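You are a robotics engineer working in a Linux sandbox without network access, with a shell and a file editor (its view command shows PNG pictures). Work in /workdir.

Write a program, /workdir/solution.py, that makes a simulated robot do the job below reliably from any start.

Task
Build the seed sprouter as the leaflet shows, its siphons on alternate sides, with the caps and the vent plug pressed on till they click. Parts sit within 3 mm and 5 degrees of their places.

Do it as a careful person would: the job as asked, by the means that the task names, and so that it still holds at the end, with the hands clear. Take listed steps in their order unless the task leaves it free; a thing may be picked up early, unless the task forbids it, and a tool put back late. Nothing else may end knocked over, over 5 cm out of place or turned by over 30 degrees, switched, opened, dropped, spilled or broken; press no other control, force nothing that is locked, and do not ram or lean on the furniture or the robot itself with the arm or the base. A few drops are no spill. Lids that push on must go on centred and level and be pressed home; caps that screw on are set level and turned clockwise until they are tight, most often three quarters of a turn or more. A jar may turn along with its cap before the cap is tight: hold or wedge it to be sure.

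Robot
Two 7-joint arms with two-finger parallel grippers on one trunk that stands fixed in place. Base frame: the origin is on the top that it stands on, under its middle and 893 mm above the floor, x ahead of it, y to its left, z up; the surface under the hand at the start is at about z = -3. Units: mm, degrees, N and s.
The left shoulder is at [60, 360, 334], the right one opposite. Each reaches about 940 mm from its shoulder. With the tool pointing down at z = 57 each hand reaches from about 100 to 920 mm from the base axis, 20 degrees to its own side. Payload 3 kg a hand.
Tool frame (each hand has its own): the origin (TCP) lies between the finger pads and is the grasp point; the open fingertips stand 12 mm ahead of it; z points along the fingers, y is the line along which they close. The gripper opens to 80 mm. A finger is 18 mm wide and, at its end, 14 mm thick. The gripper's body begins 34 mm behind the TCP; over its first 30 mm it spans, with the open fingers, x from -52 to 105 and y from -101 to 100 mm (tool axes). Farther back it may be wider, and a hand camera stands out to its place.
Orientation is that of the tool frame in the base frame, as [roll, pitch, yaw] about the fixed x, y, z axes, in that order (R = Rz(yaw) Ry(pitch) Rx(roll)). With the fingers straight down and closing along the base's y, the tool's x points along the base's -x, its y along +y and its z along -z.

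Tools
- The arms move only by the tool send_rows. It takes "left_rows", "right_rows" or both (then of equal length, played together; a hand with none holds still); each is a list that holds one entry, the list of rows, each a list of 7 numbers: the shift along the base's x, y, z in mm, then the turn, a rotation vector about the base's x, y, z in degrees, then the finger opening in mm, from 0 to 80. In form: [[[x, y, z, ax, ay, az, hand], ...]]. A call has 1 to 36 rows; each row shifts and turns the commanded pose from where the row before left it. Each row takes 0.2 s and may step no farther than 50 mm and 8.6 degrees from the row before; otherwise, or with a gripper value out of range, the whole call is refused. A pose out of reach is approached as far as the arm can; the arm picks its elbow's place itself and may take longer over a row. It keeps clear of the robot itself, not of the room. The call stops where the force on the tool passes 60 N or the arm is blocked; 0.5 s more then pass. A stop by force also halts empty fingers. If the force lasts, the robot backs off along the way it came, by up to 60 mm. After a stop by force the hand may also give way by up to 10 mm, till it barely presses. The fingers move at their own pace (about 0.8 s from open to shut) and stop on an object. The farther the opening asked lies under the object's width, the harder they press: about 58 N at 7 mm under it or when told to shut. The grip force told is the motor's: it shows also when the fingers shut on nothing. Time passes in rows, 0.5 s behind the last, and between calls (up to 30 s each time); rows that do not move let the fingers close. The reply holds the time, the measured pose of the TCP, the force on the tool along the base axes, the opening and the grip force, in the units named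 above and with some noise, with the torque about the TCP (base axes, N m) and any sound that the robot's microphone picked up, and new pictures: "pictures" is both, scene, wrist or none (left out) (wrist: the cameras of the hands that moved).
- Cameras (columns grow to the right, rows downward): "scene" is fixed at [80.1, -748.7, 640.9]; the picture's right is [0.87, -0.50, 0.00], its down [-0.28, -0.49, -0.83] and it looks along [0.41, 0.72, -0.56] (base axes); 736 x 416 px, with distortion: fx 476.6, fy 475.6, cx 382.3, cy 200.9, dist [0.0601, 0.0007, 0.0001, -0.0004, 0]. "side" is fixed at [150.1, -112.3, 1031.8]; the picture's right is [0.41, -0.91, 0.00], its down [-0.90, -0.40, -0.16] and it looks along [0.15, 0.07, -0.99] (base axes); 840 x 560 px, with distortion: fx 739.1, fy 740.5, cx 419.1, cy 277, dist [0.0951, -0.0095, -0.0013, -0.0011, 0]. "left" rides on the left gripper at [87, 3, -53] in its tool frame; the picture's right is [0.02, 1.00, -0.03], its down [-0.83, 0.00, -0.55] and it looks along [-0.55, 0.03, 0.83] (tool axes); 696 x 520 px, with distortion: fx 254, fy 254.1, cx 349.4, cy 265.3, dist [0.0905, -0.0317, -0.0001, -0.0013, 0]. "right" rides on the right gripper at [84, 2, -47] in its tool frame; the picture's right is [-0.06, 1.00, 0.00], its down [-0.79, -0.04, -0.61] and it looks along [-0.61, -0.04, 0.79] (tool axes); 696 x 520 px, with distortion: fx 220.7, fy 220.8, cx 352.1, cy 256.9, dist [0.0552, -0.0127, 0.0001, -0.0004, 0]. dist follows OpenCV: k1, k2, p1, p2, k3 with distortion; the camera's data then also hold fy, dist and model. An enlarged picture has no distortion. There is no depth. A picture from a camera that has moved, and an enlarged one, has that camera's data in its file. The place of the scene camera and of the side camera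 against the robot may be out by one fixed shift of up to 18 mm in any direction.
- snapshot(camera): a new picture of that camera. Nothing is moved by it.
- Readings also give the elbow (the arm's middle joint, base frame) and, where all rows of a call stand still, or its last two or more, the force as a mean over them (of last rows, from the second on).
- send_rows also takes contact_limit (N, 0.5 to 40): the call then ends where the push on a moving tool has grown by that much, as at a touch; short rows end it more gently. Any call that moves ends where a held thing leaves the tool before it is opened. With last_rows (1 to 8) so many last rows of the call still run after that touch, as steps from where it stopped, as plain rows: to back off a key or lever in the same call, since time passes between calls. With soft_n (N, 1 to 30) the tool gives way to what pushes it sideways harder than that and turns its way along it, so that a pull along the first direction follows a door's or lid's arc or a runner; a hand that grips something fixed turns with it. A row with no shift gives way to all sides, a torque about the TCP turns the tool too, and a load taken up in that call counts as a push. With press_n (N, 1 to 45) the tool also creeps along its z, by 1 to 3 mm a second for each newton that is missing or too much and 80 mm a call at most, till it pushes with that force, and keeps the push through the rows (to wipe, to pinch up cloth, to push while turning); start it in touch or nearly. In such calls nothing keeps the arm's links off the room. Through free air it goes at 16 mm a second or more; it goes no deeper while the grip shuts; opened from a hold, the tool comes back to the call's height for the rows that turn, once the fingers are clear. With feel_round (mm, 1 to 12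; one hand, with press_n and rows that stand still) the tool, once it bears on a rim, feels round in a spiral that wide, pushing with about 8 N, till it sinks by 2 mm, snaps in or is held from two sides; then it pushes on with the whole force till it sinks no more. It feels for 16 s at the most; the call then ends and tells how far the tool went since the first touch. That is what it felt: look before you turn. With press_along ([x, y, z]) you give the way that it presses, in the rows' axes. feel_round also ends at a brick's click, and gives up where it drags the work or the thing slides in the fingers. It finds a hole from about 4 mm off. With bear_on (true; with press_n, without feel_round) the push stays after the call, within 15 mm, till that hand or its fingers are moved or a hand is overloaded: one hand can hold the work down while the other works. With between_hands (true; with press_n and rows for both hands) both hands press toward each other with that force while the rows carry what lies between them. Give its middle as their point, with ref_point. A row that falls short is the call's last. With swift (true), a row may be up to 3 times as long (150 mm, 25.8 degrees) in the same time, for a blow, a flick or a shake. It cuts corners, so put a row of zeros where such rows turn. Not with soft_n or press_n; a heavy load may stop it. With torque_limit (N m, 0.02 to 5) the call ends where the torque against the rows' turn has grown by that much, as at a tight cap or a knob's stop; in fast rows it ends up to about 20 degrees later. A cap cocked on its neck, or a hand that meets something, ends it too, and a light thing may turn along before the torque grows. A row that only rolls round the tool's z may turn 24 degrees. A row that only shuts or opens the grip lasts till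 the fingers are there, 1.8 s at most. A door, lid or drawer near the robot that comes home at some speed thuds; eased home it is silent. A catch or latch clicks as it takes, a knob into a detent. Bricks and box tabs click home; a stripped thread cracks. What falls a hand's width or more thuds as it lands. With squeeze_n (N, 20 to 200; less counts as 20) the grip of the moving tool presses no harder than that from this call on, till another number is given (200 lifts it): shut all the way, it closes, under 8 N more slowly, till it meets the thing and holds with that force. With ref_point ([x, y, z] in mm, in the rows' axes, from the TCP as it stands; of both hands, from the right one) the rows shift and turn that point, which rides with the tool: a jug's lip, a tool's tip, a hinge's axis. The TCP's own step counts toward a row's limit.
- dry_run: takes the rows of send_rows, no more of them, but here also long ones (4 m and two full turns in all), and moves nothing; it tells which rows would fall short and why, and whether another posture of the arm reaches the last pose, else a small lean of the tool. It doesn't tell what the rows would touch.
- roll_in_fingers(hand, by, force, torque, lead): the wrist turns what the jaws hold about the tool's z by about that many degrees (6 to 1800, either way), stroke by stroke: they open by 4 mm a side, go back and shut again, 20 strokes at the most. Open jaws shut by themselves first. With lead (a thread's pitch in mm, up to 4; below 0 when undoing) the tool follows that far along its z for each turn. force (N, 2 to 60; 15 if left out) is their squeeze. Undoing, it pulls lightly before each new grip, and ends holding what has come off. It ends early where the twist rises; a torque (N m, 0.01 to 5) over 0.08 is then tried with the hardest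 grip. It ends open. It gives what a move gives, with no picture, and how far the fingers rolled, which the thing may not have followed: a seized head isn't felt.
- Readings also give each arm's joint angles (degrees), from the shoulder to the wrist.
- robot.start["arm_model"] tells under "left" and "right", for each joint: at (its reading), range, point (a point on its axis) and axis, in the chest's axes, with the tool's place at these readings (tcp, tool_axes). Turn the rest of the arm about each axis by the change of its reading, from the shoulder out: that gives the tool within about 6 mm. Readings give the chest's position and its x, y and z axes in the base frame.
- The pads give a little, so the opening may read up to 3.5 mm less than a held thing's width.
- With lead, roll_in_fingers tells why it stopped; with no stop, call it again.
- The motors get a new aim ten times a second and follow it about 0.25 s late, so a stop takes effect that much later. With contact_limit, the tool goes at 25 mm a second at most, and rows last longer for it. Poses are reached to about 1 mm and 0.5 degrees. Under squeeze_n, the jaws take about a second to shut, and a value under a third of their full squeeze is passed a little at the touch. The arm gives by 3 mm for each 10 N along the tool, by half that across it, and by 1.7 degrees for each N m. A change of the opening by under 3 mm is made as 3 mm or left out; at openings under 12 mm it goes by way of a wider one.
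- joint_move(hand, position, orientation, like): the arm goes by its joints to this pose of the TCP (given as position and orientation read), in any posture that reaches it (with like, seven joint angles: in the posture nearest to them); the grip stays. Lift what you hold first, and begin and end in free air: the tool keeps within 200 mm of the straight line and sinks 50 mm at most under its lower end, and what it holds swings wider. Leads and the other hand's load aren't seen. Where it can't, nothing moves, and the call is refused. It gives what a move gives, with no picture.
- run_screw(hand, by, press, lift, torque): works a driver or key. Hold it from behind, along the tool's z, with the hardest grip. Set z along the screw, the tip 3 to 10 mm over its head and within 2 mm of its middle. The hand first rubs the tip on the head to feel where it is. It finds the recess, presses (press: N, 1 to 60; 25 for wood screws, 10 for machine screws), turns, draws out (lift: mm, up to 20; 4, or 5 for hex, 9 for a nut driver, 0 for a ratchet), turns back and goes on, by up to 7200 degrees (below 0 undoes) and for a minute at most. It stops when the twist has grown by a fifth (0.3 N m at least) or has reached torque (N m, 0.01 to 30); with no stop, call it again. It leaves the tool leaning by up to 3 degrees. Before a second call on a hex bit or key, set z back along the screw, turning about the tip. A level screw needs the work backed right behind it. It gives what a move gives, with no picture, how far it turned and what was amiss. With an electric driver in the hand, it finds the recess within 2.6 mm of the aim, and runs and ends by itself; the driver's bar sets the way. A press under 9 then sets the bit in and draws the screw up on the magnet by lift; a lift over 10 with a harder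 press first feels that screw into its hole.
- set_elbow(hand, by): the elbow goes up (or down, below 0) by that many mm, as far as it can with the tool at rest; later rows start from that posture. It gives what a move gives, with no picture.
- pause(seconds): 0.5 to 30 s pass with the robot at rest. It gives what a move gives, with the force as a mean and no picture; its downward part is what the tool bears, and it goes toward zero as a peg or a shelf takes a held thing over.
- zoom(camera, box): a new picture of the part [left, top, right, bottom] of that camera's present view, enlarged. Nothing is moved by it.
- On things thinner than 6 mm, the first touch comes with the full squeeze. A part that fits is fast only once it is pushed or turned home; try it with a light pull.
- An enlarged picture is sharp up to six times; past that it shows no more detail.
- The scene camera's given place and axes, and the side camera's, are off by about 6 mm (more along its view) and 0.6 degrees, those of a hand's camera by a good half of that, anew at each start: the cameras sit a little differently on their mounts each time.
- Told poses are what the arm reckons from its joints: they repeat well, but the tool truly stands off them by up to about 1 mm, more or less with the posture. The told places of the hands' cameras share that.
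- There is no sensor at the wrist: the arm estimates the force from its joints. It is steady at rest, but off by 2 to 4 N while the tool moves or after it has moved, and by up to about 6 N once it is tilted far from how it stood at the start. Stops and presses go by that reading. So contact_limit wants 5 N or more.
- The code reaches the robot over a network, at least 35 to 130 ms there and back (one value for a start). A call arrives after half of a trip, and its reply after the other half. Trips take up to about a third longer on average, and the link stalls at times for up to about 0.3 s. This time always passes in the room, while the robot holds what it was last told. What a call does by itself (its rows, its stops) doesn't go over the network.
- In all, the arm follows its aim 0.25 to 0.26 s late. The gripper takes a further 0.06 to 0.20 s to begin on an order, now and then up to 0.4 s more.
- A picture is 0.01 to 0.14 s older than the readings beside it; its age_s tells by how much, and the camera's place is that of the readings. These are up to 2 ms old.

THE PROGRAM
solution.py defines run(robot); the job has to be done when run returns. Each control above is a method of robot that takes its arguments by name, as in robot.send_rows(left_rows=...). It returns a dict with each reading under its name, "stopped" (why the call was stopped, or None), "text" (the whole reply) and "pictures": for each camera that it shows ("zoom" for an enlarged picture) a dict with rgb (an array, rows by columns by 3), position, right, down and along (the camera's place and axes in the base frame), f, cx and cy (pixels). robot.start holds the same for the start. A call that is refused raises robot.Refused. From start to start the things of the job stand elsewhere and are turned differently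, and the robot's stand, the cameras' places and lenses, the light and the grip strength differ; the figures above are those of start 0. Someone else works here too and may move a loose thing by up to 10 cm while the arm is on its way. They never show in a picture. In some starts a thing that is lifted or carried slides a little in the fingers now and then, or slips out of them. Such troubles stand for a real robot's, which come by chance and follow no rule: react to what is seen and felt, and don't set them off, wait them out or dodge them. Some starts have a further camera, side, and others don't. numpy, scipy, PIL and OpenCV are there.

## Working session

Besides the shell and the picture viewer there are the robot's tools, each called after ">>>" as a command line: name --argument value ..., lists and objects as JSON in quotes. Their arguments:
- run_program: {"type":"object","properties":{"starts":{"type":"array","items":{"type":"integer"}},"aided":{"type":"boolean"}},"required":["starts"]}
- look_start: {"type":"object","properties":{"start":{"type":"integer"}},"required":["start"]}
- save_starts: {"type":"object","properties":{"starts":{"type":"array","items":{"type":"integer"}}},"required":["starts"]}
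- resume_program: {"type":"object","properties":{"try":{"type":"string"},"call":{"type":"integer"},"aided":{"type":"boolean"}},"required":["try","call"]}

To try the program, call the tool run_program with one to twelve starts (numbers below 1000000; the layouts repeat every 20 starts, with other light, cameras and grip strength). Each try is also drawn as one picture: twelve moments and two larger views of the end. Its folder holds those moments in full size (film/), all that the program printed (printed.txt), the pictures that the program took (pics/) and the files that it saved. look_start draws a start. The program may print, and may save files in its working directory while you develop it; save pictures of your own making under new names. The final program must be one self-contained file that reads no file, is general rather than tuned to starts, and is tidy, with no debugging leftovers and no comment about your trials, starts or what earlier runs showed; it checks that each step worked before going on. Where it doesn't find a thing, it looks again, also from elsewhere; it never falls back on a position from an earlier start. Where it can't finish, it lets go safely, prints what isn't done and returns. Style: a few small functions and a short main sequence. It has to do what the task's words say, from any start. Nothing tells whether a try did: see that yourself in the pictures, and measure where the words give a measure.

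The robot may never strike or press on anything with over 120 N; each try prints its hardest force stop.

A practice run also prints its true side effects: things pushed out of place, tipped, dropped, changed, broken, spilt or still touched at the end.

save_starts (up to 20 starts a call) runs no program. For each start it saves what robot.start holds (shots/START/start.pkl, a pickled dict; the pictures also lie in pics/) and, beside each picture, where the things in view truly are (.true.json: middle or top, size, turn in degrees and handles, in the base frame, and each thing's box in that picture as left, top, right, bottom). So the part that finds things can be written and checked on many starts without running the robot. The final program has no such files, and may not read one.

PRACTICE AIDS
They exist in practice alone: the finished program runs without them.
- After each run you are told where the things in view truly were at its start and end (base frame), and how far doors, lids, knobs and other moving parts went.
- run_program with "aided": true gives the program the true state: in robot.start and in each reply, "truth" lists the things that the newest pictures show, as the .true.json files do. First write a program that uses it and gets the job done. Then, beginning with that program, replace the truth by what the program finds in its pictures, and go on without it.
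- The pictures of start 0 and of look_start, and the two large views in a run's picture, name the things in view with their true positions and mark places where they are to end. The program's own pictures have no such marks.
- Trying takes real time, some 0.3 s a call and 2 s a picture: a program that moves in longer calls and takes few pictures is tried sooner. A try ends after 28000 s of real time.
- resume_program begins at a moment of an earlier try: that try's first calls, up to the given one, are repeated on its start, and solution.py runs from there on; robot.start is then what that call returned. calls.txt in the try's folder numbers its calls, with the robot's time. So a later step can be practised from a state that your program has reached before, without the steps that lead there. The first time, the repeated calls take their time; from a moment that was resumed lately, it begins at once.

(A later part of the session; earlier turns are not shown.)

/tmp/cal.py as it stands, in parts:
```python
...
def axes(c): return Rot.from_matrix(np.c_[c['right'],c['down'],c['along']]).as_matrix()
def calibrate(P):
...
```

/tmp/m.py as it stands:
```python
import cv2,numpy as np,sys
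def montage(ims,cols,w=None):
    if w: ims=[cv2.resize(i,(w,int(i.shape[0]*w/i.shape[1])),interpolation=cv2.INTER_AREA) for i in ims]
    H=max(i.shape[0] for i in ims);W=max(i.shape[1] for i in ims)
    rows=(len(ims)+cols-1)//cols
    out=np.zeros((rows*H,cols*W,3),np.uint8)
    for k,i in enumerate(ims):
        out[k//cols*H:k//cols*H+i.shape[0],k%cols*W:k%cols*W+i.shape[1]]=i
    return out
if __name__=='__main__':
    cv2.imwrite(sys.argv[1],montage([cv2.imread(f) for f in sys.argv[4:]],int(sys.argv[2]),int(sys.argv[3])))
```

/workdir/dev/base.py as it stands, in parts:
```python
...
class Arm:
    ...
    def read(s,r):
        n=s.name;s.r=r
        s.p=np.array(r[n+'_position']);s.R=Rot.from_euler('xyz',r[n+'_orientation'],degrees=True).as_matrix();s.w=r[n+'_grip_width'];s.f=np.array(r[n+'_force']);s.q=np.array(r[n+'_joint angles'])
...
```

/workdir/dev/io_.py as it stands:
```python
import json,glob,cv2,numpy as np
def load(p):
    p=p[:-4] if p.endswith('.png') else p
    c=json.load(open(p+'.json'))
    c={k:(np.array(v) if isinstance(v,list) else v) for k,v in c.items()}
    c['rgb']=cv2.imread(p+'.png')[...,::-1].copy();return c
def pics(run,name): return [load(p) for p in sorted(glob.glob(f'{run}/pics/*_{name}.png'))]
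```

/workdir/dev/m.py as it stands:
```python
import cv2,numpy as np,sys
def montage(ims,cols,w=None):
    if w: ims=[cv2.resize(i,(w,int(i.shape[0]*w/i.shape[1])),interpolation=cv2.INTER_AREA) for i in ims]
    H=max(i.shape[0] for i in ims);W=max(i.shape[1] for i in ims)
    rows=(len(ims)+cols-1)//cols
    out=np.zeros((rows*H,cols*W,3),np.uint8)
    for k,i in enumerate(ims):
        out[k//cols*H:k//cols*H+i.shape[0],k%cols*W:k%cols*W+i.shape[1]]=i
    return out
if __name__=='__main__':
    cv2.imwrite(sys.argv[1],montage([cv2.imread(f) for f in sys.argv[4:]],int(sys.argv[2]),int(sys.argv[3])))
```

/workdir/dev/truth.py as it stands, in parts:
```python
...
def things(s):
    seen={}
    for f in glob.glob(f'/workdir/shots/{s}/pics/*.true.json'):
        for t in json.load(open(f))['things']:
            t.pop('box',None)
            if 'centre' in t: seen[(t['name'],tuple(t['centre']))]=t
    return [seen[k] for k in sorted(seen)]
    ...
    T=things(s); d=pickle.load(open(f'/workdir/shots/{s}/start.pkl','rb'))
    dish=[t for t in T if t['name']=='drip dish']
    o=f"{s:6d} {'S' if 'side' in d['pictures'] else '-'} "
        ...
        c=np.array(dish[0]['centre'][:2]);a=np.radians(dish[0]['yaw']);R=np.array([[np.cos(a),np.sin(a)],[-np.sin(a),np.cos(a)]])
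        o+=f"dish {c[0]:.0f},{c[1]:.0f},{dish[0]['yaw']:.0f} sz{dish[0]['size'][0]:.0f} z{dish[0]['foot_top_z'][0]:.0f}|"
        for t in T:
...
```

View /tmp/z.png

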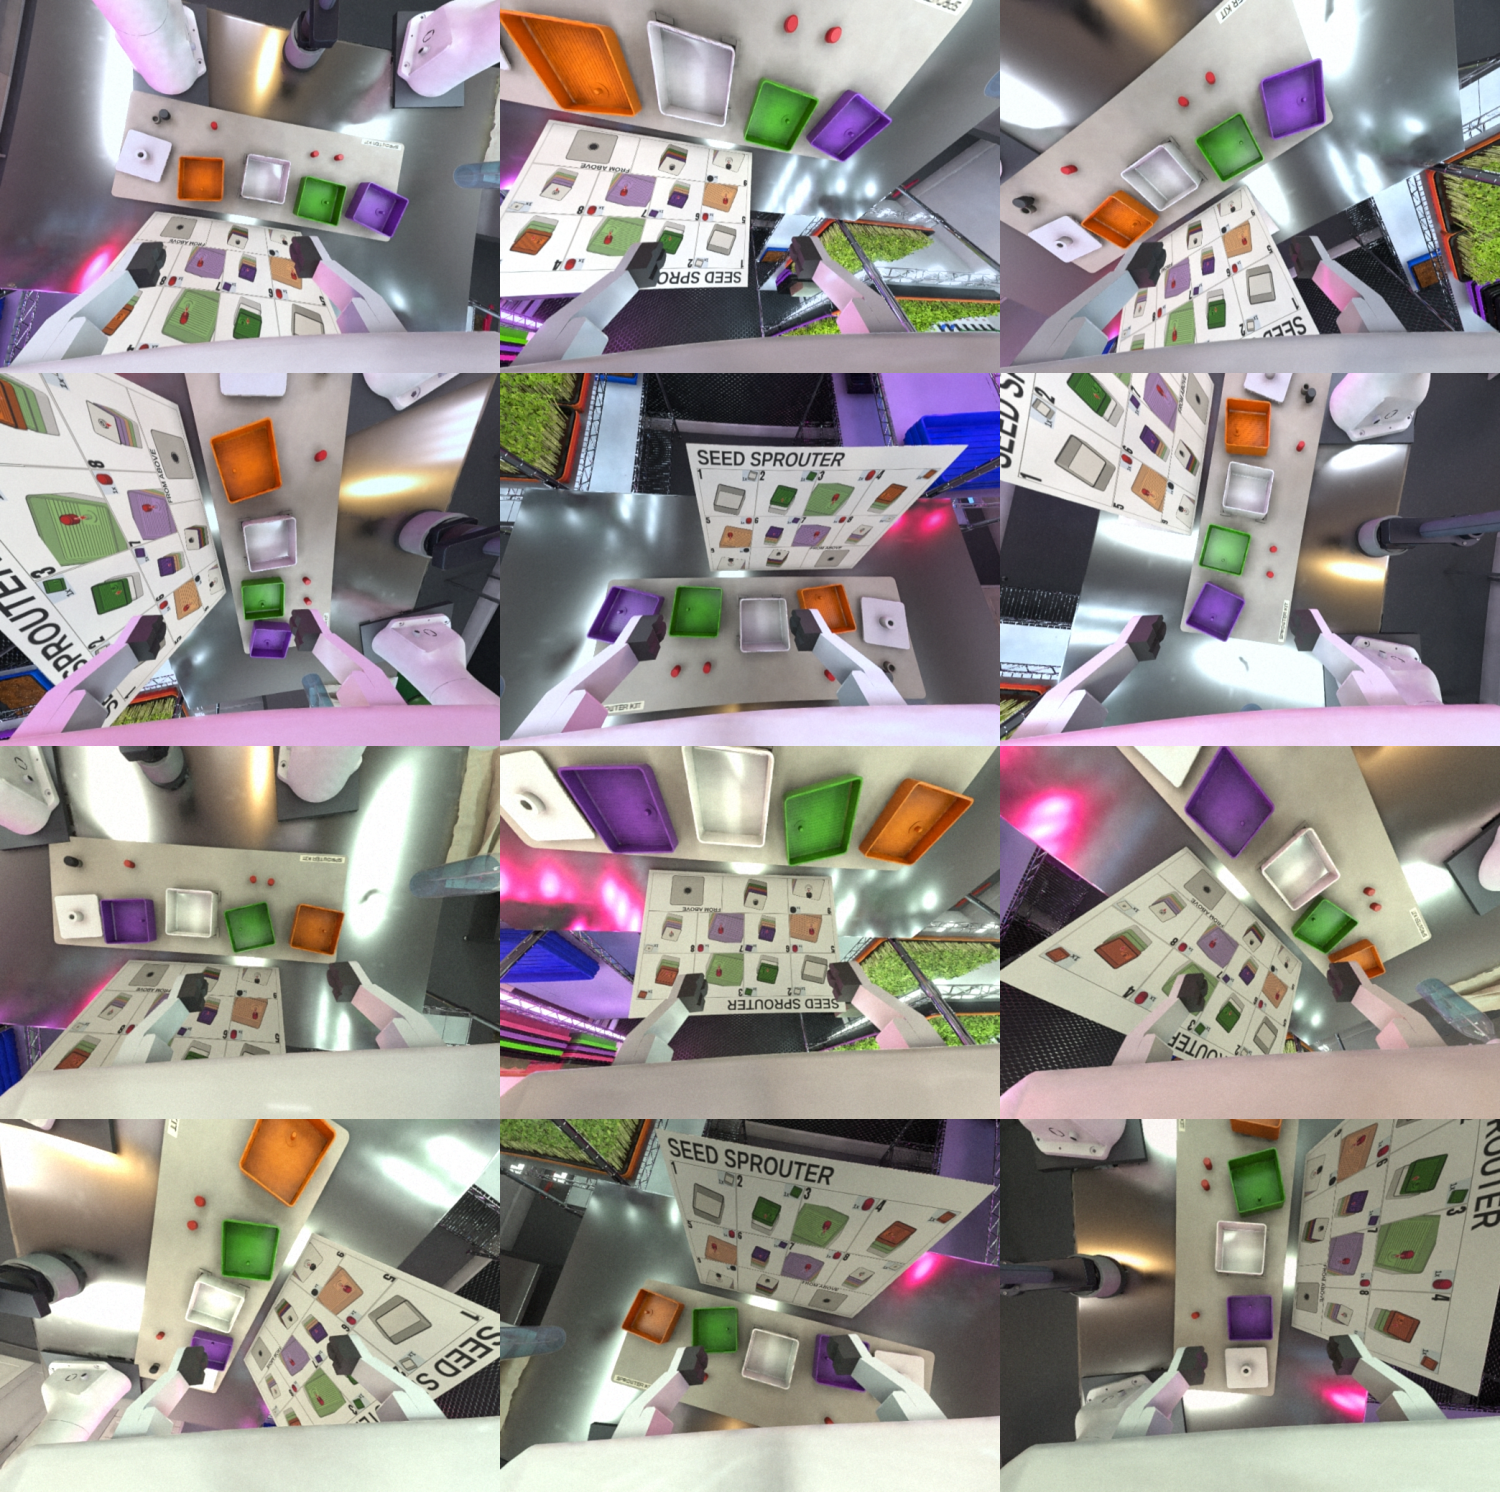

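```bash
cd /workdir; sed -i '/^for run in/,$d' /tmp/cal.py; cp /tmp/cal.py dev/cal0.py; cat > /tmp/c2.py <<'E'
import sys;sys.path.insert(0,'/workdir/dev')
import cal0,pickle
from cal0 import *
from m import montage
cal0.S=.15
outs=[];CAL={}
for run in sorted(glob.glob('runs/008*')):
  s=int(run.split('start')[1]);st=pickle.load(open(f'shots/{s}/start.pkl','rb'))
  for name in('left','right'):
    P=pics(run,name)[1:];x=calibrate(P)[0];CAL[s,name]=x
    c=st['pictures'][name];Rt=Rot.from_euler('xyz',st[name+'_orientation'],degrees=True).as_matrix()
    R=axes(c);C=c['position']+R@x[:3];R=R@Rot.from_rotvec(x[3:6],degrees=True).as_matrix()
    C=Rt.T@(C-st[name+'_position']);R=Rt.T@R
    print(s,name,C,R[:,2],R[:,0],c['f'])
    ys=np.r_[np.arange(-60,-35,.1),np.arange(35,60,.1)];zs=np.arange(16,-14,-.1)
    Y,Z=np.meshgrid(ys,zs);W=(np.stack([9+0*Y,Y,Z],-1)-C)@R
    K=np.array([[c['f'],0,c['cx']],[0,c['fy'],c['cy']],[0,0,1]])
    u=cv2.projectPoints(W.reshape(-1,3),np.zeros(3),np.zeros(3),K,c['dist'])[0].reshape(*Y.shape,2).astype('f4')
    im=np.mean([p['rgb'] for p in P],0).astype('u1')
    o=cv2.remap(im,u[...,0],u[...,1],cv2.INTER_CUBIC)[...,::-1].copy()
    for y in(-50,-40,40,50): i=np.argmin(abs(ys-y));o[:,i]=(0,255,255)
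    for z in(12,0,-10): i=np.argmin(abs(zs-z));o[i]=(0,255,255)
    outs.append(o)
cv2.imwrite('/tmp/z.png',montage(outs,3));pickle.dump(CAL,open('dev/cal008.pkl','wb'))
E
python3 /tmp/c2.py
```

```text
0 left [ 84.71   1.53 -50.2 ] [-0.55  0.03  0.83] [ 0.02  1.   -0.03] 254.0
0 right [ 84.62   2.44 -47.  ] [-0.61 -0.03  0.79] [-0.06  1.   -0.  ] 220.7
1 left [ 91.42  -0.19 -54.61] [-0.63 -0.03  0.78] [-0.09  1.   -0.03] 229.8
1 right [ 89.73   0.56 -47.26] [-0.58 -0.06  0.81] [-0.02  1.    0.06] 234.3
2 left [ 87.86  -2.92 -51.1 ] [-0.56  0.02  0.83] [ 0.02  1.   -0.01] 258.0
2 right [ 89.77  -5.05 -49.08] [-0.52 -0.07  0.85] [-0.01  1.    0.07] 262.2
4 left [ 89.63   3.57 -48.  ] [-0.57 -0.04  0.82] [-0.09  1.   -0.02] 213.5
4 right [ 92.99  -1.57 -52.86] [-0.51  0.06  0.86] [ 0.12  0.99 -0.  ] 258.5
6 left [ 87.46  -3.5  -55.21] [-0.51 -0.01  0.86] [-0.06  1.   -0.03] 266.4
6 right [ 92.24   4.49 -52.98] [-0.61 -0.01  0.8 ] [0.01 1.   0.02] 218.3
9 left [ 93.77  -6.51 -50.93] [-0.58 -0.01  0.82] [0.06 1.   0.05] 203.9
9 right [ 87.09   2.54 -53.09] [-0.53  0.07  0.85] [ 0.03  1.   -0.06] 215.9
```

View /tmp/z.png

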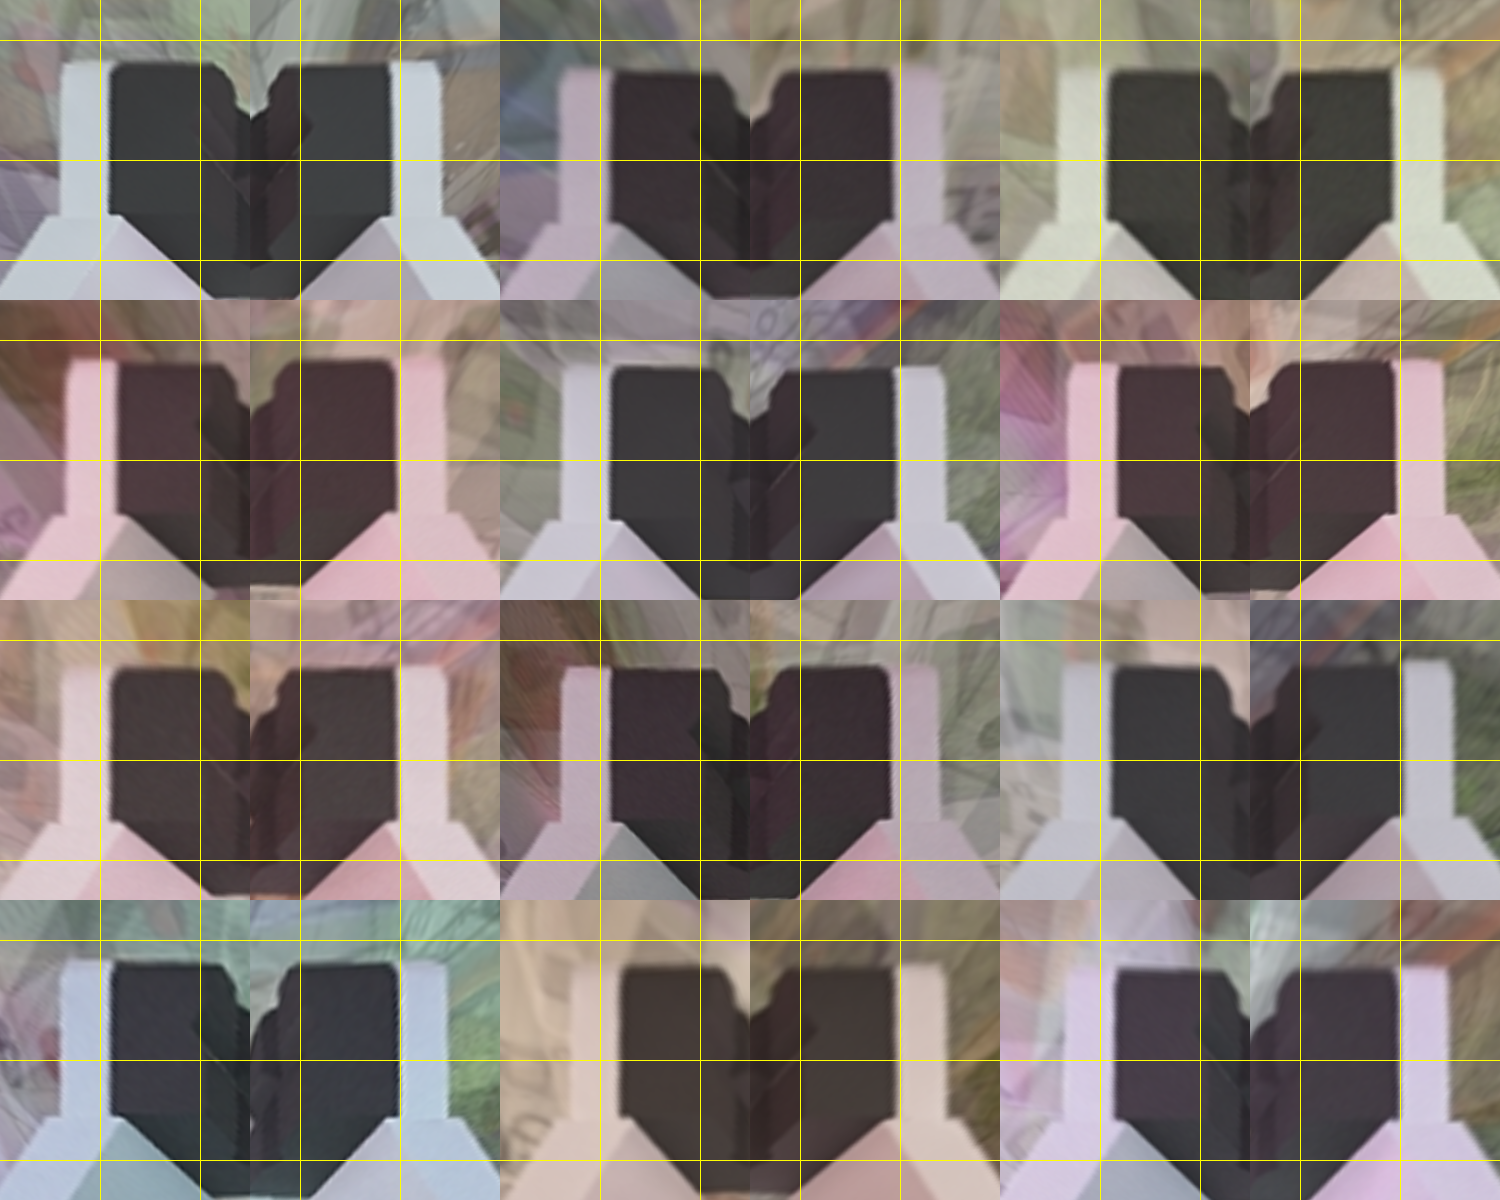

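```bash
cd /workdir; cat > /tmp/g.py <<'E'
import sys;sys.path.insert(0,'/workdir/dev')
from cal0 import *
from m import montage
def proj(c,P):
    W=(P-c['position'])@axes(c);K=np.array([[c['f'],0,c['cx']],[0,c.get('fy',c['f']),c['cy']],[0,0,1]])
    return cv2.projectPoints(W.reshape(-1,3),np.zeros(3),np.zeros(3),K,c.get('dist',np.zeros(5)))[0].reshape(*P.shape[:-1],2).astype('f4')
P='runs/005_start13/pics/'
for a,b in (('011_right','012_zoom'),('014_right','015_zoom'),('027_left','028_zoom'),('027_left','029_zoom'),('050_left','051_zoom')):
    a,b=load(P+a),load(P+b);H,W=b['rgb'].shape[:2]
    U,V=np.meshgrid(np.arange(W),np.arange(H));D=np.stack([(U-b['cx'])/b['f'],(V-b['cy'])/b['f'],1+0*U],-1)@axes(a).T+a['position']
    u=proj(a,D);w=cv2.remap(a['rgb'],u[...,0],u[...,1],cv2.INTER_CUBIC)
    def g(i,s): 
        i=cv2.GaussianBlur(cv2.cvtColor(i,cv2.COLOR_RGB2GRAY).astype('f4'),(0,0),s);return np.hypot(*np.gradient(i))
    M=np.eye(2,3,dtype='f4');cc,M=cv2.findTransformECC(g(b['rgb'],4),g(w,2),M,cv2.MOTION_AFFINE)
    print(b['f']/a['f'],cc,M@[W/2,H/2,1]-[W/2,H/2],(M[:,:2].ravel()-[1,0,0,1])*1000,a['fy']/a['f'])
E
python3 /tmp/g.py; python3 - <<'E'
import cv2,numpy as np
P='/workdir/runs/005_start13/pics/'
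a=cv2.imread(P+'051_zoom.png')[120:490,100:];b=cv2.imread(P+'028_zoom.png')[130:340,90:686]
cv2.imwrite('/tmp/z.png',cv2.resize(np.vstack([a,b]),None,fx=2,fy=2,interpolation=cv2.INTER_CUBIC))
E
```

```text
2.847682119205298 0.9080710015633766 [-0.6  -0.98] [ 4.93 -1.13 -1.09  5.71] 1.0016556291390728
2.759933774834437 0.9293909274743312 [-1.42 -0.36] [-0.78  2.11  0.06 -0.64] 1.0016556291390728
4.732441471571906 0.8207066913117906 [-0.63 -1.87] [-2.92 -3.23  1.16  1.23] 0.99702712746191
1.823114083983649 0.7123345459017053 [-0.23 -0.64] [ 0.15  0.82 -1.1   1.12] 0.99702712746191
4.761798587885544 0.9270657047827416 [-1.   -1.57] [ 0.22 -2.62  0.64  0.6 ] 0.99702712746191
```

View /tmp/z.png

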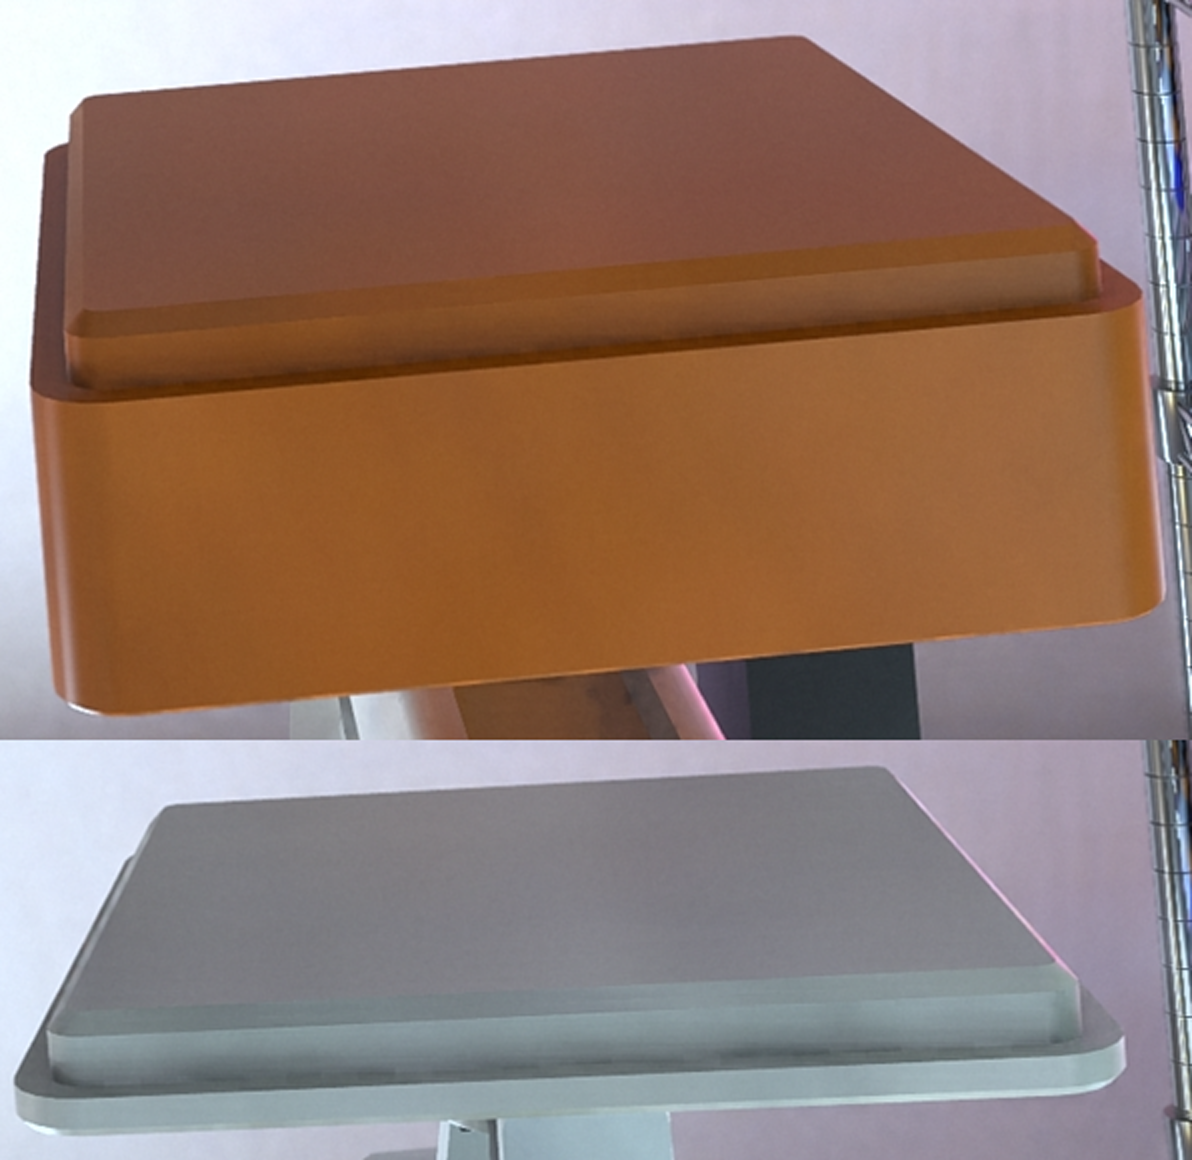

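```bash
mkdir -p /workdir/src; cd /workdir; cat > src/1_parts.py <<'E'
"""Build the seed sprouter: three tiers with their siphon caps, then the lid and its vent plug.

Lengths are in mm, angles in degrees. A pose is a 4 x 4 matrix in the base frame. A part's frame
lies in the middle of its foot, z up; a tier's x points to its siphon. A hand's frame is the tool's,
turned over: z runs up the wrist, the fingers close along y and the camera stands at -x.
"""
import itertools
from dataclasses import dataclass, replace

import cv2
import numpy as np
from scipy.optimize import least_squares
from scipy.spatial.transform import Rotation


class Trouble(Exception):
    """A step did not turn out as it should."""


# ---------------------------------------------------------------- poses

def frame(x=0.0, y=0.0, z=0.0, yaw=0.0, pitch=0.0, roll=0.0):
    pose = np.eye(4)
    pose[:3, :3] = Rotation.from_euler("ZYX", [yaw, pitch, roll], degrees=True).as_matrix()
    pose[:3, 3] = x, y, z
    return pose


def coords(pose):
    """The six numbers from which frame() makes this pose."""
    return np.r_[pose[:3, 3], Rotation.from_matrix(pose[:3, :3]).as_euler("ZYX", degrees=True)]


def apply(pose, points):
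    return np.asarray(points, float) @ pose[:3, :3].T + pose[:3, 3]


def raised(pose, height):
    return frame(z=height) @ pose


def unit(vectors):
    return vectors / np.linalg.norm(vectors, axis=-1, keepdims=True)


def lattice(*axes):
    return np.stack(np.meshgrid(*axes, indexing="ij"), -1)


inverse = np.linalg.inv


# ---------------------------------------------------------------- the kit

@dataclass(eq=False)
class Part:
    """A part's widest body is a prism with rounded corners; all its sizes go with scale."""
    name: str
    tint: tuple     # weights on L, a, b under which it stands out
    width: float
    corner: float
    low: float      # the body's lower and upper edge, and the whole part's height
    high: float
    top: float
    pose: np.ndarray = None
    scale: float = 1.0

    @property
    def round(self):
        return 2 * self.corner >= self.width

    def at(self, points):
        return apply(self.pose, self.scale * np.asarray(points, float))

    def place(self, x=0.0, z=0.0):
        return self.pose @ frame(x * self.scale, 0, z * self.scale)

    def outline(self):
        """Points round the body, seen from above, and their outward normals."""
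        flat = self.width / 2 - self.corner
        arc = np.exp(0.5j * np.pi * np.arange(0.5, 16, 1 if self.round else 5) / 16)
        side = self.width / 2 + 1j * np.arange(-flat + 1, flat, 3)
        turns = 1j ** np.arange(4)[:, None]
        points = (turns * np.r_[side, flat * (1 + 1j) + self.corner * arc]).ravel()
        normals = (turns * np.r_[np.ones(len(side)), arc]).ravel()
        return [np.c_[v.real, v.imag, 0 * v.real] for v in (points, normals)]

    def hull(self):
        points = self.outline()[0][::2]
        return self.at(np.r_[points, points + [0, 0, self.high]])


DISH = Part("dish", (1, 0, 0), 110, 8, 0, 50, 50)
LID = Part("lid", (1, 0, 0), 108, 8, 7, 10, 27)
CAP = Part("cap", (0, 0.95, 0.3), 17.2, 8.6, 0, 18, 18)
PLUG = Part("plug", (-1, 0, 0), 24, 12, 9, 22.5, 22.5)
TIERS = [Part(colour + " tier", tint, 110, 8, 7, 37, 37) for colour, tint in
         (("green", (0, -1, 0.2)), ("orange", (0, 0.65, 0.75)), ("purple", (0, 0.35, -0.95)))]
WALL = 3.0
SIPHON_OFFSET, SIPHON_RADIUS, SIPHON_FOOT, SIPHON_TOP = 28.0, 3.6, 5.0, 17.0
BOARD = np.array([[-385, -175], [385, 125]])    # about the dish: x to the right, y away from the robot

E
cat > src/2_vision.py <<'E'

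# ---------------------------------------------------------------- pictures

class View:
    """A picture, with the camera's told pose corrected by the error of its mount."""

    def __init__(self, picture, mount):
        told = frame(*picture["position"])
        axes = np.c_[picture["right"], picture["down"], picture["along"]]
        told[:3, :3] = Rotation.from_matrix(axes).as_matrix()
        self.pose = told @ mount
        self.eye = self.pose[:3, 3]
        self.focal = np.array([picture["f"], picture.get("fy", picture["f"])])
        self.centre = np.array([picture["cx"], picture["cy"]]) - 0.5
        self.dist = np.asarray(picture.get("dist", np.zeros(5)), float)
        self.lab = cv2.cvtColor(np.float32(picture["rgb"]) / 255, cv2.COLOR_RGB2Lab)

    def project(self, points):
        x, y, z = np.moveaxis(apply(inverse(self.pose), points), -1, 0)
        z = np.maximum(z, 0.55 * np.hypot(x, y))
        x, y = x / z, y / z
        k1, k2, p1, p2, k3 = self.dist
        r = x * x + y * y
        gain = 1 + r * (k1 + r * (k2 + r * k3)) + 2 * (p1 * y + p2 * x)
        return np.stack([x * gain + p2 * r, y * gain + p1 * r], -1) * self.focal + self.centre

    def rays(self, pixels):
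        flat = ((pixels - self.centre) / self.focal)[:, None]
        flat = cv2.undistortPointsIter(flat, np.eye(3), self.dist, None, None, (3, 30, 1e-6))
        return unit(np.c_[flat[:, 0], np.ones(len(flat))])

    def sample(self, pixels):
        """The colours at an array of pixels; NaN where the picture shows nothing of use."""
        return cv2.remap(self.lab, np.float32(pixels), None, cv2.INTER_LINEAR, borderValue=[np.nan] * 3)

    def hide(self, points):
        cv2.fillConvexPoly(self.lab, cv2.convexHull(np.int32(self.project(points))), [np.nan] * 3)


def blur(image, sigma):
    """Gaussian blur that leaves out NaN."""
    known = np.isfinite(image)
    weight = cv2.GaussianBlur(np.float32(known), (0, 0), sigma)
    return cv2.GaussianBlur(np.float32(np.where(known, image, 0)), (0, 0), sigma) / (weight + 1e-6)


def matched_rays(views):
    """Features seen in two views: the views' numbers and the rays in each camera's frame."""
    sift = cv2.SIFT_create(2500, contrastThreshold=0.02, enable_precise_upscale=True)
    rays, marks, matches = [], [], []
    for view in views:
        spots, mark = sift.detectAndCompute(np.uint8(2.55 * view.lab[..., 0]), None)
        rays.append(view.rays(np.array([spot.pt for spot in spots])))
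        marks.append(np.sqrt(mark / mark.sum(1, keepdims=True)))
    for i, j in itertools.combinations(range(len(views)), 2):
        for best, second in cv2.BFMatcher().knnMatch(marks[i], marks[j], k=2):
            a, b = rays[i][best.queryIdx], rays[j][best.trainIdx]
            if best.distance < 0.8 * second.distance and min(a[2], b[2]) > 0.6:
                matches.append((i, j, a, b))
    if len(matches) < 100:
        raise Trouble("the hand's camera shows too little to be calibrated")
    return [np.array(column) for column in zip(*matches)]


def mount_error(views):
    """The correction of a hand camera's pose that makes the rays to each feature meet."""
    i, j, ray_i, ray_j = matched_rays(views)
    spread = np.r_[[3] * 3 + [0.4] * 3, ([0.15] * 3 + [0.025] * 3) * len(views)]

    def misses(x):
        poses = np.array([v.pose @ frame(*x[:6] + own) for v, own in zip(views, x[6:].reshape(-1, 6))])
        a, b = (np.einsum("nij,nj->ni", poses[k, :3, :3], ray) for k, ray in ((i, ray_i), (j, ray_j)))
        base = poses[j, :3, 3] - poses[i, :3, 3]
        across = np.c_[np.cross(base, a), np.cross(base, b)]
        return views[0].focal[0] * np.sum(unit(across)[:, :3] * b, 1)

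    x = 0 * spread
    for limit in (8, 4, 2, 1, 0.8, 0.7):
        weight = np.maximum(0, 1 - (misses(x) / limit) ** 2) * 2.6 / limit
        x = least_squares(lambda x: np.r_[weight * misses(x), x / spread], x).x
    return frame(*x[:6])


# ---------------------------------------------------------------- finding and measuring parts

def candidates(view, kind, ground, region, count):
    """The likeliest poses of a part that stands in a region of the ground frame's plane."""
    step = 1 if kind.round else 2
    white = kind.tint[0] > 0
    height = kind.high if white else (kind.low + kind.high) / 2
    spots = lattice(*(np.arange(a, b, step) for a, b in np.transpose(region)), [height])[:, :, 0]
    image = view.sample(view.project(apply(ground, spots))) @ np.float32(kind.tint)
    sigma = 0.9 if white else 1.8
    slopes = np.array(np.gradient(blur(image, sigma))) * 2.5 * sigma * np.isfinite(image)
    slopes /= np.hypot(*slopes) + (3 if white else 12)
    points, normals = kind.outline()
    half, yaws, scores = int(0.75 * kind.width / step), range(0, 1 if kind.round else 90, 3), []
    for yaw in yaws:
        cells = np.int32(np.round(apply(frame(yaw=yaw), points)[:, :2] * kind.scale / step)) + half
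        kernels = np.zeros((2, 2 * half + 1, 2 * half + 1), np.float32)
        for kernel, normal in zip(kernels, apply(frame(yaw=yaw), normals).T):
            np.add.at(kernel, tuple(cells.T), -normal / len(cells))
        scores.append(sum(cv2.filter2D(s, -1, k, borderType=cv2.BORDER_CONSTANT) for s, k in zip(slopes, kernels)))
    score, turn, found = np.max(scores, 0), np.argmax(scores, 0), []
    while len(found) < count and score.max() > 0.25:
        cell = np.unravel_index(score.argmax(), score.shape)
        found.append(replace(kind, pose=ground @ frame(*spots[cell][:2], yaw=yaws[turn[cell]])))
        found[-1].score = score.max()  #DEV
        score[np.linalg.norm(spots - spots[cell], axis=-1) < 0.7 * kind.width] = 0
    return found


def silhouette(view, part, reach):
    """Points on the part's silhouette (part frame), their outward directions in the picture,
    the pixels within reach where its tint falls off most, and by how much it does."""
    points, normals = part.outline()
    facing = np.sum((apply(inverse(part.pose), view.eye) - points) * normals, 1) > 0
    points[:, 2] = np.where(facing, part.low, part.high)
    pixels = view.project(part.at(points))
    along = view.project(part.at(points + 0.1 * np.cross([0, 0, 1], normals))) - pixels
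    outward = unit(along[:, ::-1] * [-1, 1])
    per_mm = view.focal[0] / np.linalg.norm(part.pose[:3, 3] - view.eye)
    gap = int(np.clip(0.6 * per_mm, 3, 6))
    offsets = np.arange(-int(reach * per_mm) - gap, int(reach * per_mm) + gap + 0.1, 0.5)
    lines = view.sample(pixels[:, None] + offsets[:, None] * outward[:, None]) @ np.float32(part.tint)
    ramp = np.sin(np.linspace(np.pi, -np.pi, 2 * gap + 3))[1:-1]
    falls = np.lib.stride_tricks.sliding_window_view(lines, len(ramp), 1) @ (ramp / ramp[:gap].sum())
    seen = np.isfinite(falls[:, falls.shape[1] // 2])
    falls = np.nan_to_num(falls)
    edges = pixels + offsets[gap + falls.argmax(1), None] * outward
    return points[seen], outward[seen] / per_mm, edges[seen], falls.max(1)[seen]


def fit(part, views, spread, reach):
    """Move a part onto its silhouette in the views; spread tells how far its x, y, z, yaw, pitch,
    roll and scale may be out. Returns it, with the share of the silhouette that the views confirm."""
    spread = np.maximum(spread, 1e-4)

    def moved(x):
        return replace(part, pose=part.pose @ frame(*(x * spread)[:6]), scale=part.scale + x[6] * spread[6])

    def misses(x):
        return np.concatenate([np.sum((view.project(moved(x).at(points)) - edges) * outward, 1)
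                               for view, (points, outward, edges, _) in zip(views, found)])

    x = np.zeros(7)
    for limit in np.geomspace(reach, 0.8, 6):
        found = [silhouette(view, moved(x), limit) for view in views]
        clear = np.concatenate([f[3] for f in found]) > (2.5 if part.tint[0] else 6)
        if clear.sum() < 12:
            return part, 0.0
        for width in (limit, limit / 2, limit / 4):
            weight = clear / (1 + (misses(x) / width) ** 2) / limit
            x = least_squares(lambda x: np.r_[weight * misses(x), x / 2], x, method="lm", xtol=1e-3).x
    return moved(x), np.mean(clear & (abs(misses(x)) < 0.7))

E
cat > /tmp/v.py <<'E'
import sys,pickle,time;sys.path.insert(0,'/workdir/dev')
from io_ import *; from truth import things
exec(open('src/1_parts.py').read()+open('src/2_vision.py').read())
np.set_printoptions(precision=2,suppress=True,linewidth=200)
M={}
for run in sorted(glob.glob('runs/008*')):
  s=int(run.split('start')[1]);T=things(s if s else 20);d=[t for t in T if t['name']=='drip dish'][0]
  G=frame(*d['centre'][:2],d['foot_top_z'][0],d['yaw']);sc=d['size'][0]/110
  for name in('left','right'):
    P=pics(run,name)[1:];t=time.time();m=M[s,name]=mount_error([View(p,np.eye(4)) for p in P]);V=[View(p,m) for p in P]
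    c=candidates(V[5],replace(DISH,scale=.985),frame(),[[220,-270],[480,270]],3)
    o=f"{s} {name[0]} {coords(m)[:3]} dish {(coords(c[0].pose)-coords(G))[:2]} {[round(float(k.score),2) for k in c]}"
    for kind in (*TIERS,LID,CAP,PLUG):
        c=candidates(V[0],replace(kind,scale=sc),G,BOARD*([[1,1],[0,1]] if name=='left' else [[0,1],[1,1]]),3)
        for k in c:
            f,q=fit(k,[V[0]],[5,5,0,5,0,0,0],6)
            e=min(np.linalg.norm(f.pose[:2,3]-t['centre'][:2]) for t in T if t['name'].split()[-1]==kind.name.split()[-1])
            o+=f" |{kind.name[:3]} {k.score:.2f} q{q:.1f} e{e:.1f}"
    print(o)
pickle.dump(M,open('dev/cal008.pkl','wb'))
E
python3 /tmp/v.py
```

```text
0 l [-1.88  0.22  3.06] dish [0. 1.] [0.7, 0.47, 0.43] |gre 0.30 q0.2 e117.5 |pur 0.69 q0.7 e0.9 |pur 0.35 q0.0 e154.6 |lid 0.90 q0.2 e0.7 |lid 0.51 q0.4 e194.1 |lid 0.33 q0.2 e121.7 |cap 0.72 q0.4 e1.9 |cap 0.71 q0.2 e1.0 |cap 0.27 q0.3 e241.7 |plu 0.49 q0.2 e456.9 |plu 0.48 q0.2 e491.0 |plu 0.39 q0.1 e677.1
0 r [-1.1  -1.54 -0.33] dish [ 0. -1.] [0.62, 0.42, 0.36] |gre 0.54 q0.4 e1.1 |ora 0.70 q0.3 e0.5 |lid 0.61 q0.3 e312.9 |lid 0.39 q0.3 e344.8 |lid 0.35 q0.3 e414.8 |cap 0.70 q0.2 e1.6 |cap 0.39 q0.3 e77.6 |cap 0.34 q0.3 e166.8 |plu 0.42 q0.2 e0.6 |plu 0.39 q0.2 e193.1 |plu 0.38 q0.3 e145.7
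1 l [-3.56 -0.02 -2.29] dish [1. 0.] [0.87, 0.37, 0.36] |gre 0.59 q0.6 e1.3 |ora 0.66 q0.4 e2.0 |lid 0.38 q0.3 e623.0 |lid 0.34 q0.3 e563.8 |lid 0.34 q0.3 e443.6 |cap 0.70 q0.3 e1.6 |cap 0.70 q0.3 e0.8 |cap 0.41 q0.3 e191.5 |plu 0.43 q0.1 e673.2 |plu 0.41 q0.1 e443.9 |plu 0.41 q0.1 e669.9
1 r [ 0.66 -1.69 -0.69] dish [1. 0.] [0.86, 0.43, 0.39] |pur 0.67 q0.9 e1.3 |lid 0.86 q0.1 e1.5 |lid 0.40 q0.3 e155.1 |lid 0.37 q0.3 e120.4 |cap 0.70 q0.2 e2.2 |cap 0.29 q0.3 e199.9 |cap 0.29 q0.2 e105.2 |plu 0.67 q1.0 e1.9 |plu 0.49 q0.3 e130.4 |plu 0.37 q0.2 e259.2
2 l [-1.76  2.74  2.94] dish [0. 1.] [0.84, 0.42, 0.38] |gre 0.25 q0.2 e114.4 |ora 0.66 q0.2 e0.6 |pur 0.72 q0.9 e1.0 |lid 0.50 q0.5 e478.0 |lid 0.45 q0.6 e267.9 |lid 0.41 q0.4 e461.4 |cap 0.73 q0.4 e2.7 |cap 0.71 q0.3 e0.4 |cap 0.43 q0.3 e136.3 |plu 0.51 q0.2 e461.3 |plu 0.45 q0.2 e519.9 |plu 0.45 q0.1 e670.6
2 r [-0.69 -1.86  2.22] dish [2. 3.] [0.86, 0.47, 0.39] |gre 0.67 q0.4 e2.2 |ora 0.26 q0.4 e34.8 |ora 0.25 q0.2 e114.0 |pur 0.36 q0.1 e140.6 |lid 0.89 q0.6 e2.2 |lid 0.38 q0.4 e181.6 |lid 0.37 q0.3 e129.6 |cap 0.71 q0.3 e1.9 |plu 0.61 q0.7 e2.5 |plu 0.49 q0.1 e128.5 |plu 0.42 q0.2 e103.6
4 l [-0.59 -0.17  7.52] dish [0. 1.] [0.75, 0.48, 0.41] |gre 0.64 q0.5 e0.7 |pur 0.65 q0.4 e3.1 |lid 0.39 q0.5 e478.1 |lid 0.37 q0.3 e588.1 |lid 0.36 q0.3 e583.7 |cap 0.73 q0.3 e1.8 |cap 0.72 q0.5 e2.1 |plu 0.45 q0.1 e427.5 |plu 0.44 q0.1 e533.0 |plu 0.43 q0.2 e362.5
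4 r [ 1.9   0.48 -0.15] dish [0. 1.] [0.8, 0.41, 0.38] |ora 0.69 q0.7 e0.5 |pur 0.27 q0.0 e148.9 |lid 0.87 q0.1 e1.7 |lid 0.51 q0.6 e151.5 |lid 0.46 q0.5 e125.9 |cap 0.72 q0.3 e1.7 |cap 0.45 q0.3 e66.5 |cap 0.40 q0.1 e126.8 |plu 0.67 q0.3 e0.8 |plu 0.53 q0.2 e136.4 |plu 0.39 q0.1 e254.3
6 l [-0.36  3.16 -5.33] dish [0. 0.] [0.85, 0.49, 0.41] |ora 0.68 q0.8 e0.0 |pur 0.62 q0.5 e0.5 |lid 0.53 q0.5 e628.5 |lid 0.44 q0.4 e608.7 |lid 0.36 q0.2 e522.9 |cap 0.73 q0.2 e0.6 |cap 0.71 q0.2 e3.1 |cap 0.38 q0.3 e178.9 |plu 0.41 q0.2 e416.3 |plu 0.40 q0.1 e654.7 |plu 0.39 q0.2 e499.1
6 r [-2.12  1.67  0.52] dish [0. 0.] [0.84, 0.44, 0.4] |gre 0.61 q0.4 e1.6 |ora 0.26 q0.1 e3.3 |lid 0.83 q0.1 e1.9 |lid 0.43 q0.1 e114.7 |lid 0.42 q0.3 e153.6 |cap 0.73 q0.3 e2.7 |plu 0.46 q0.1 e28.6 |plu 0.45 q0.2 e114.4 |plu 0.45 q0.3 e1.1
9 l [-3.65 -2.17 -2.45] dish [1. 0.] [0.74, 0.42, 0.37] |gre 0.62 q0.4 e1.2 |pur 0.70 q0.8 e1.1 |lid 0.54 q0.5 e645.5 |lid 0.36 q0.3 e440.3 |lid 0.35 q0.2 e454.1 |cap 0.73 q0.2 e0.4 |cap 0.71 q0.2 e1.0 |cap 0.25 q0.3 e195.1 |plu 0.47 q0.1 e417.1 |plu 0.44 q0.1 e483.7 |plu 0.41 q0.2 e650.0
9 r [-3.84  0.95  0.89] dish [1. 0.] [0.62, 0.45, 0.42] |ora 0.75 q0.4 e0.8 |pur 0.41 q0.1 e149.7 |lid 0.74 q0.5 e0.8 |lid 0.43 q0.3 e131.7 |lid 0.41 q0.2 e141.6 |cap 0.72 q0.3 e1.8 |cap 0.39 q0.3 e208.3 |cap 0.38 q0.3 e124.4 |plu 0.50 q0.2 e123.2 |plu 0.48 q0.2 e1.9 |plu 0.42 q0.3 e24.9
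```

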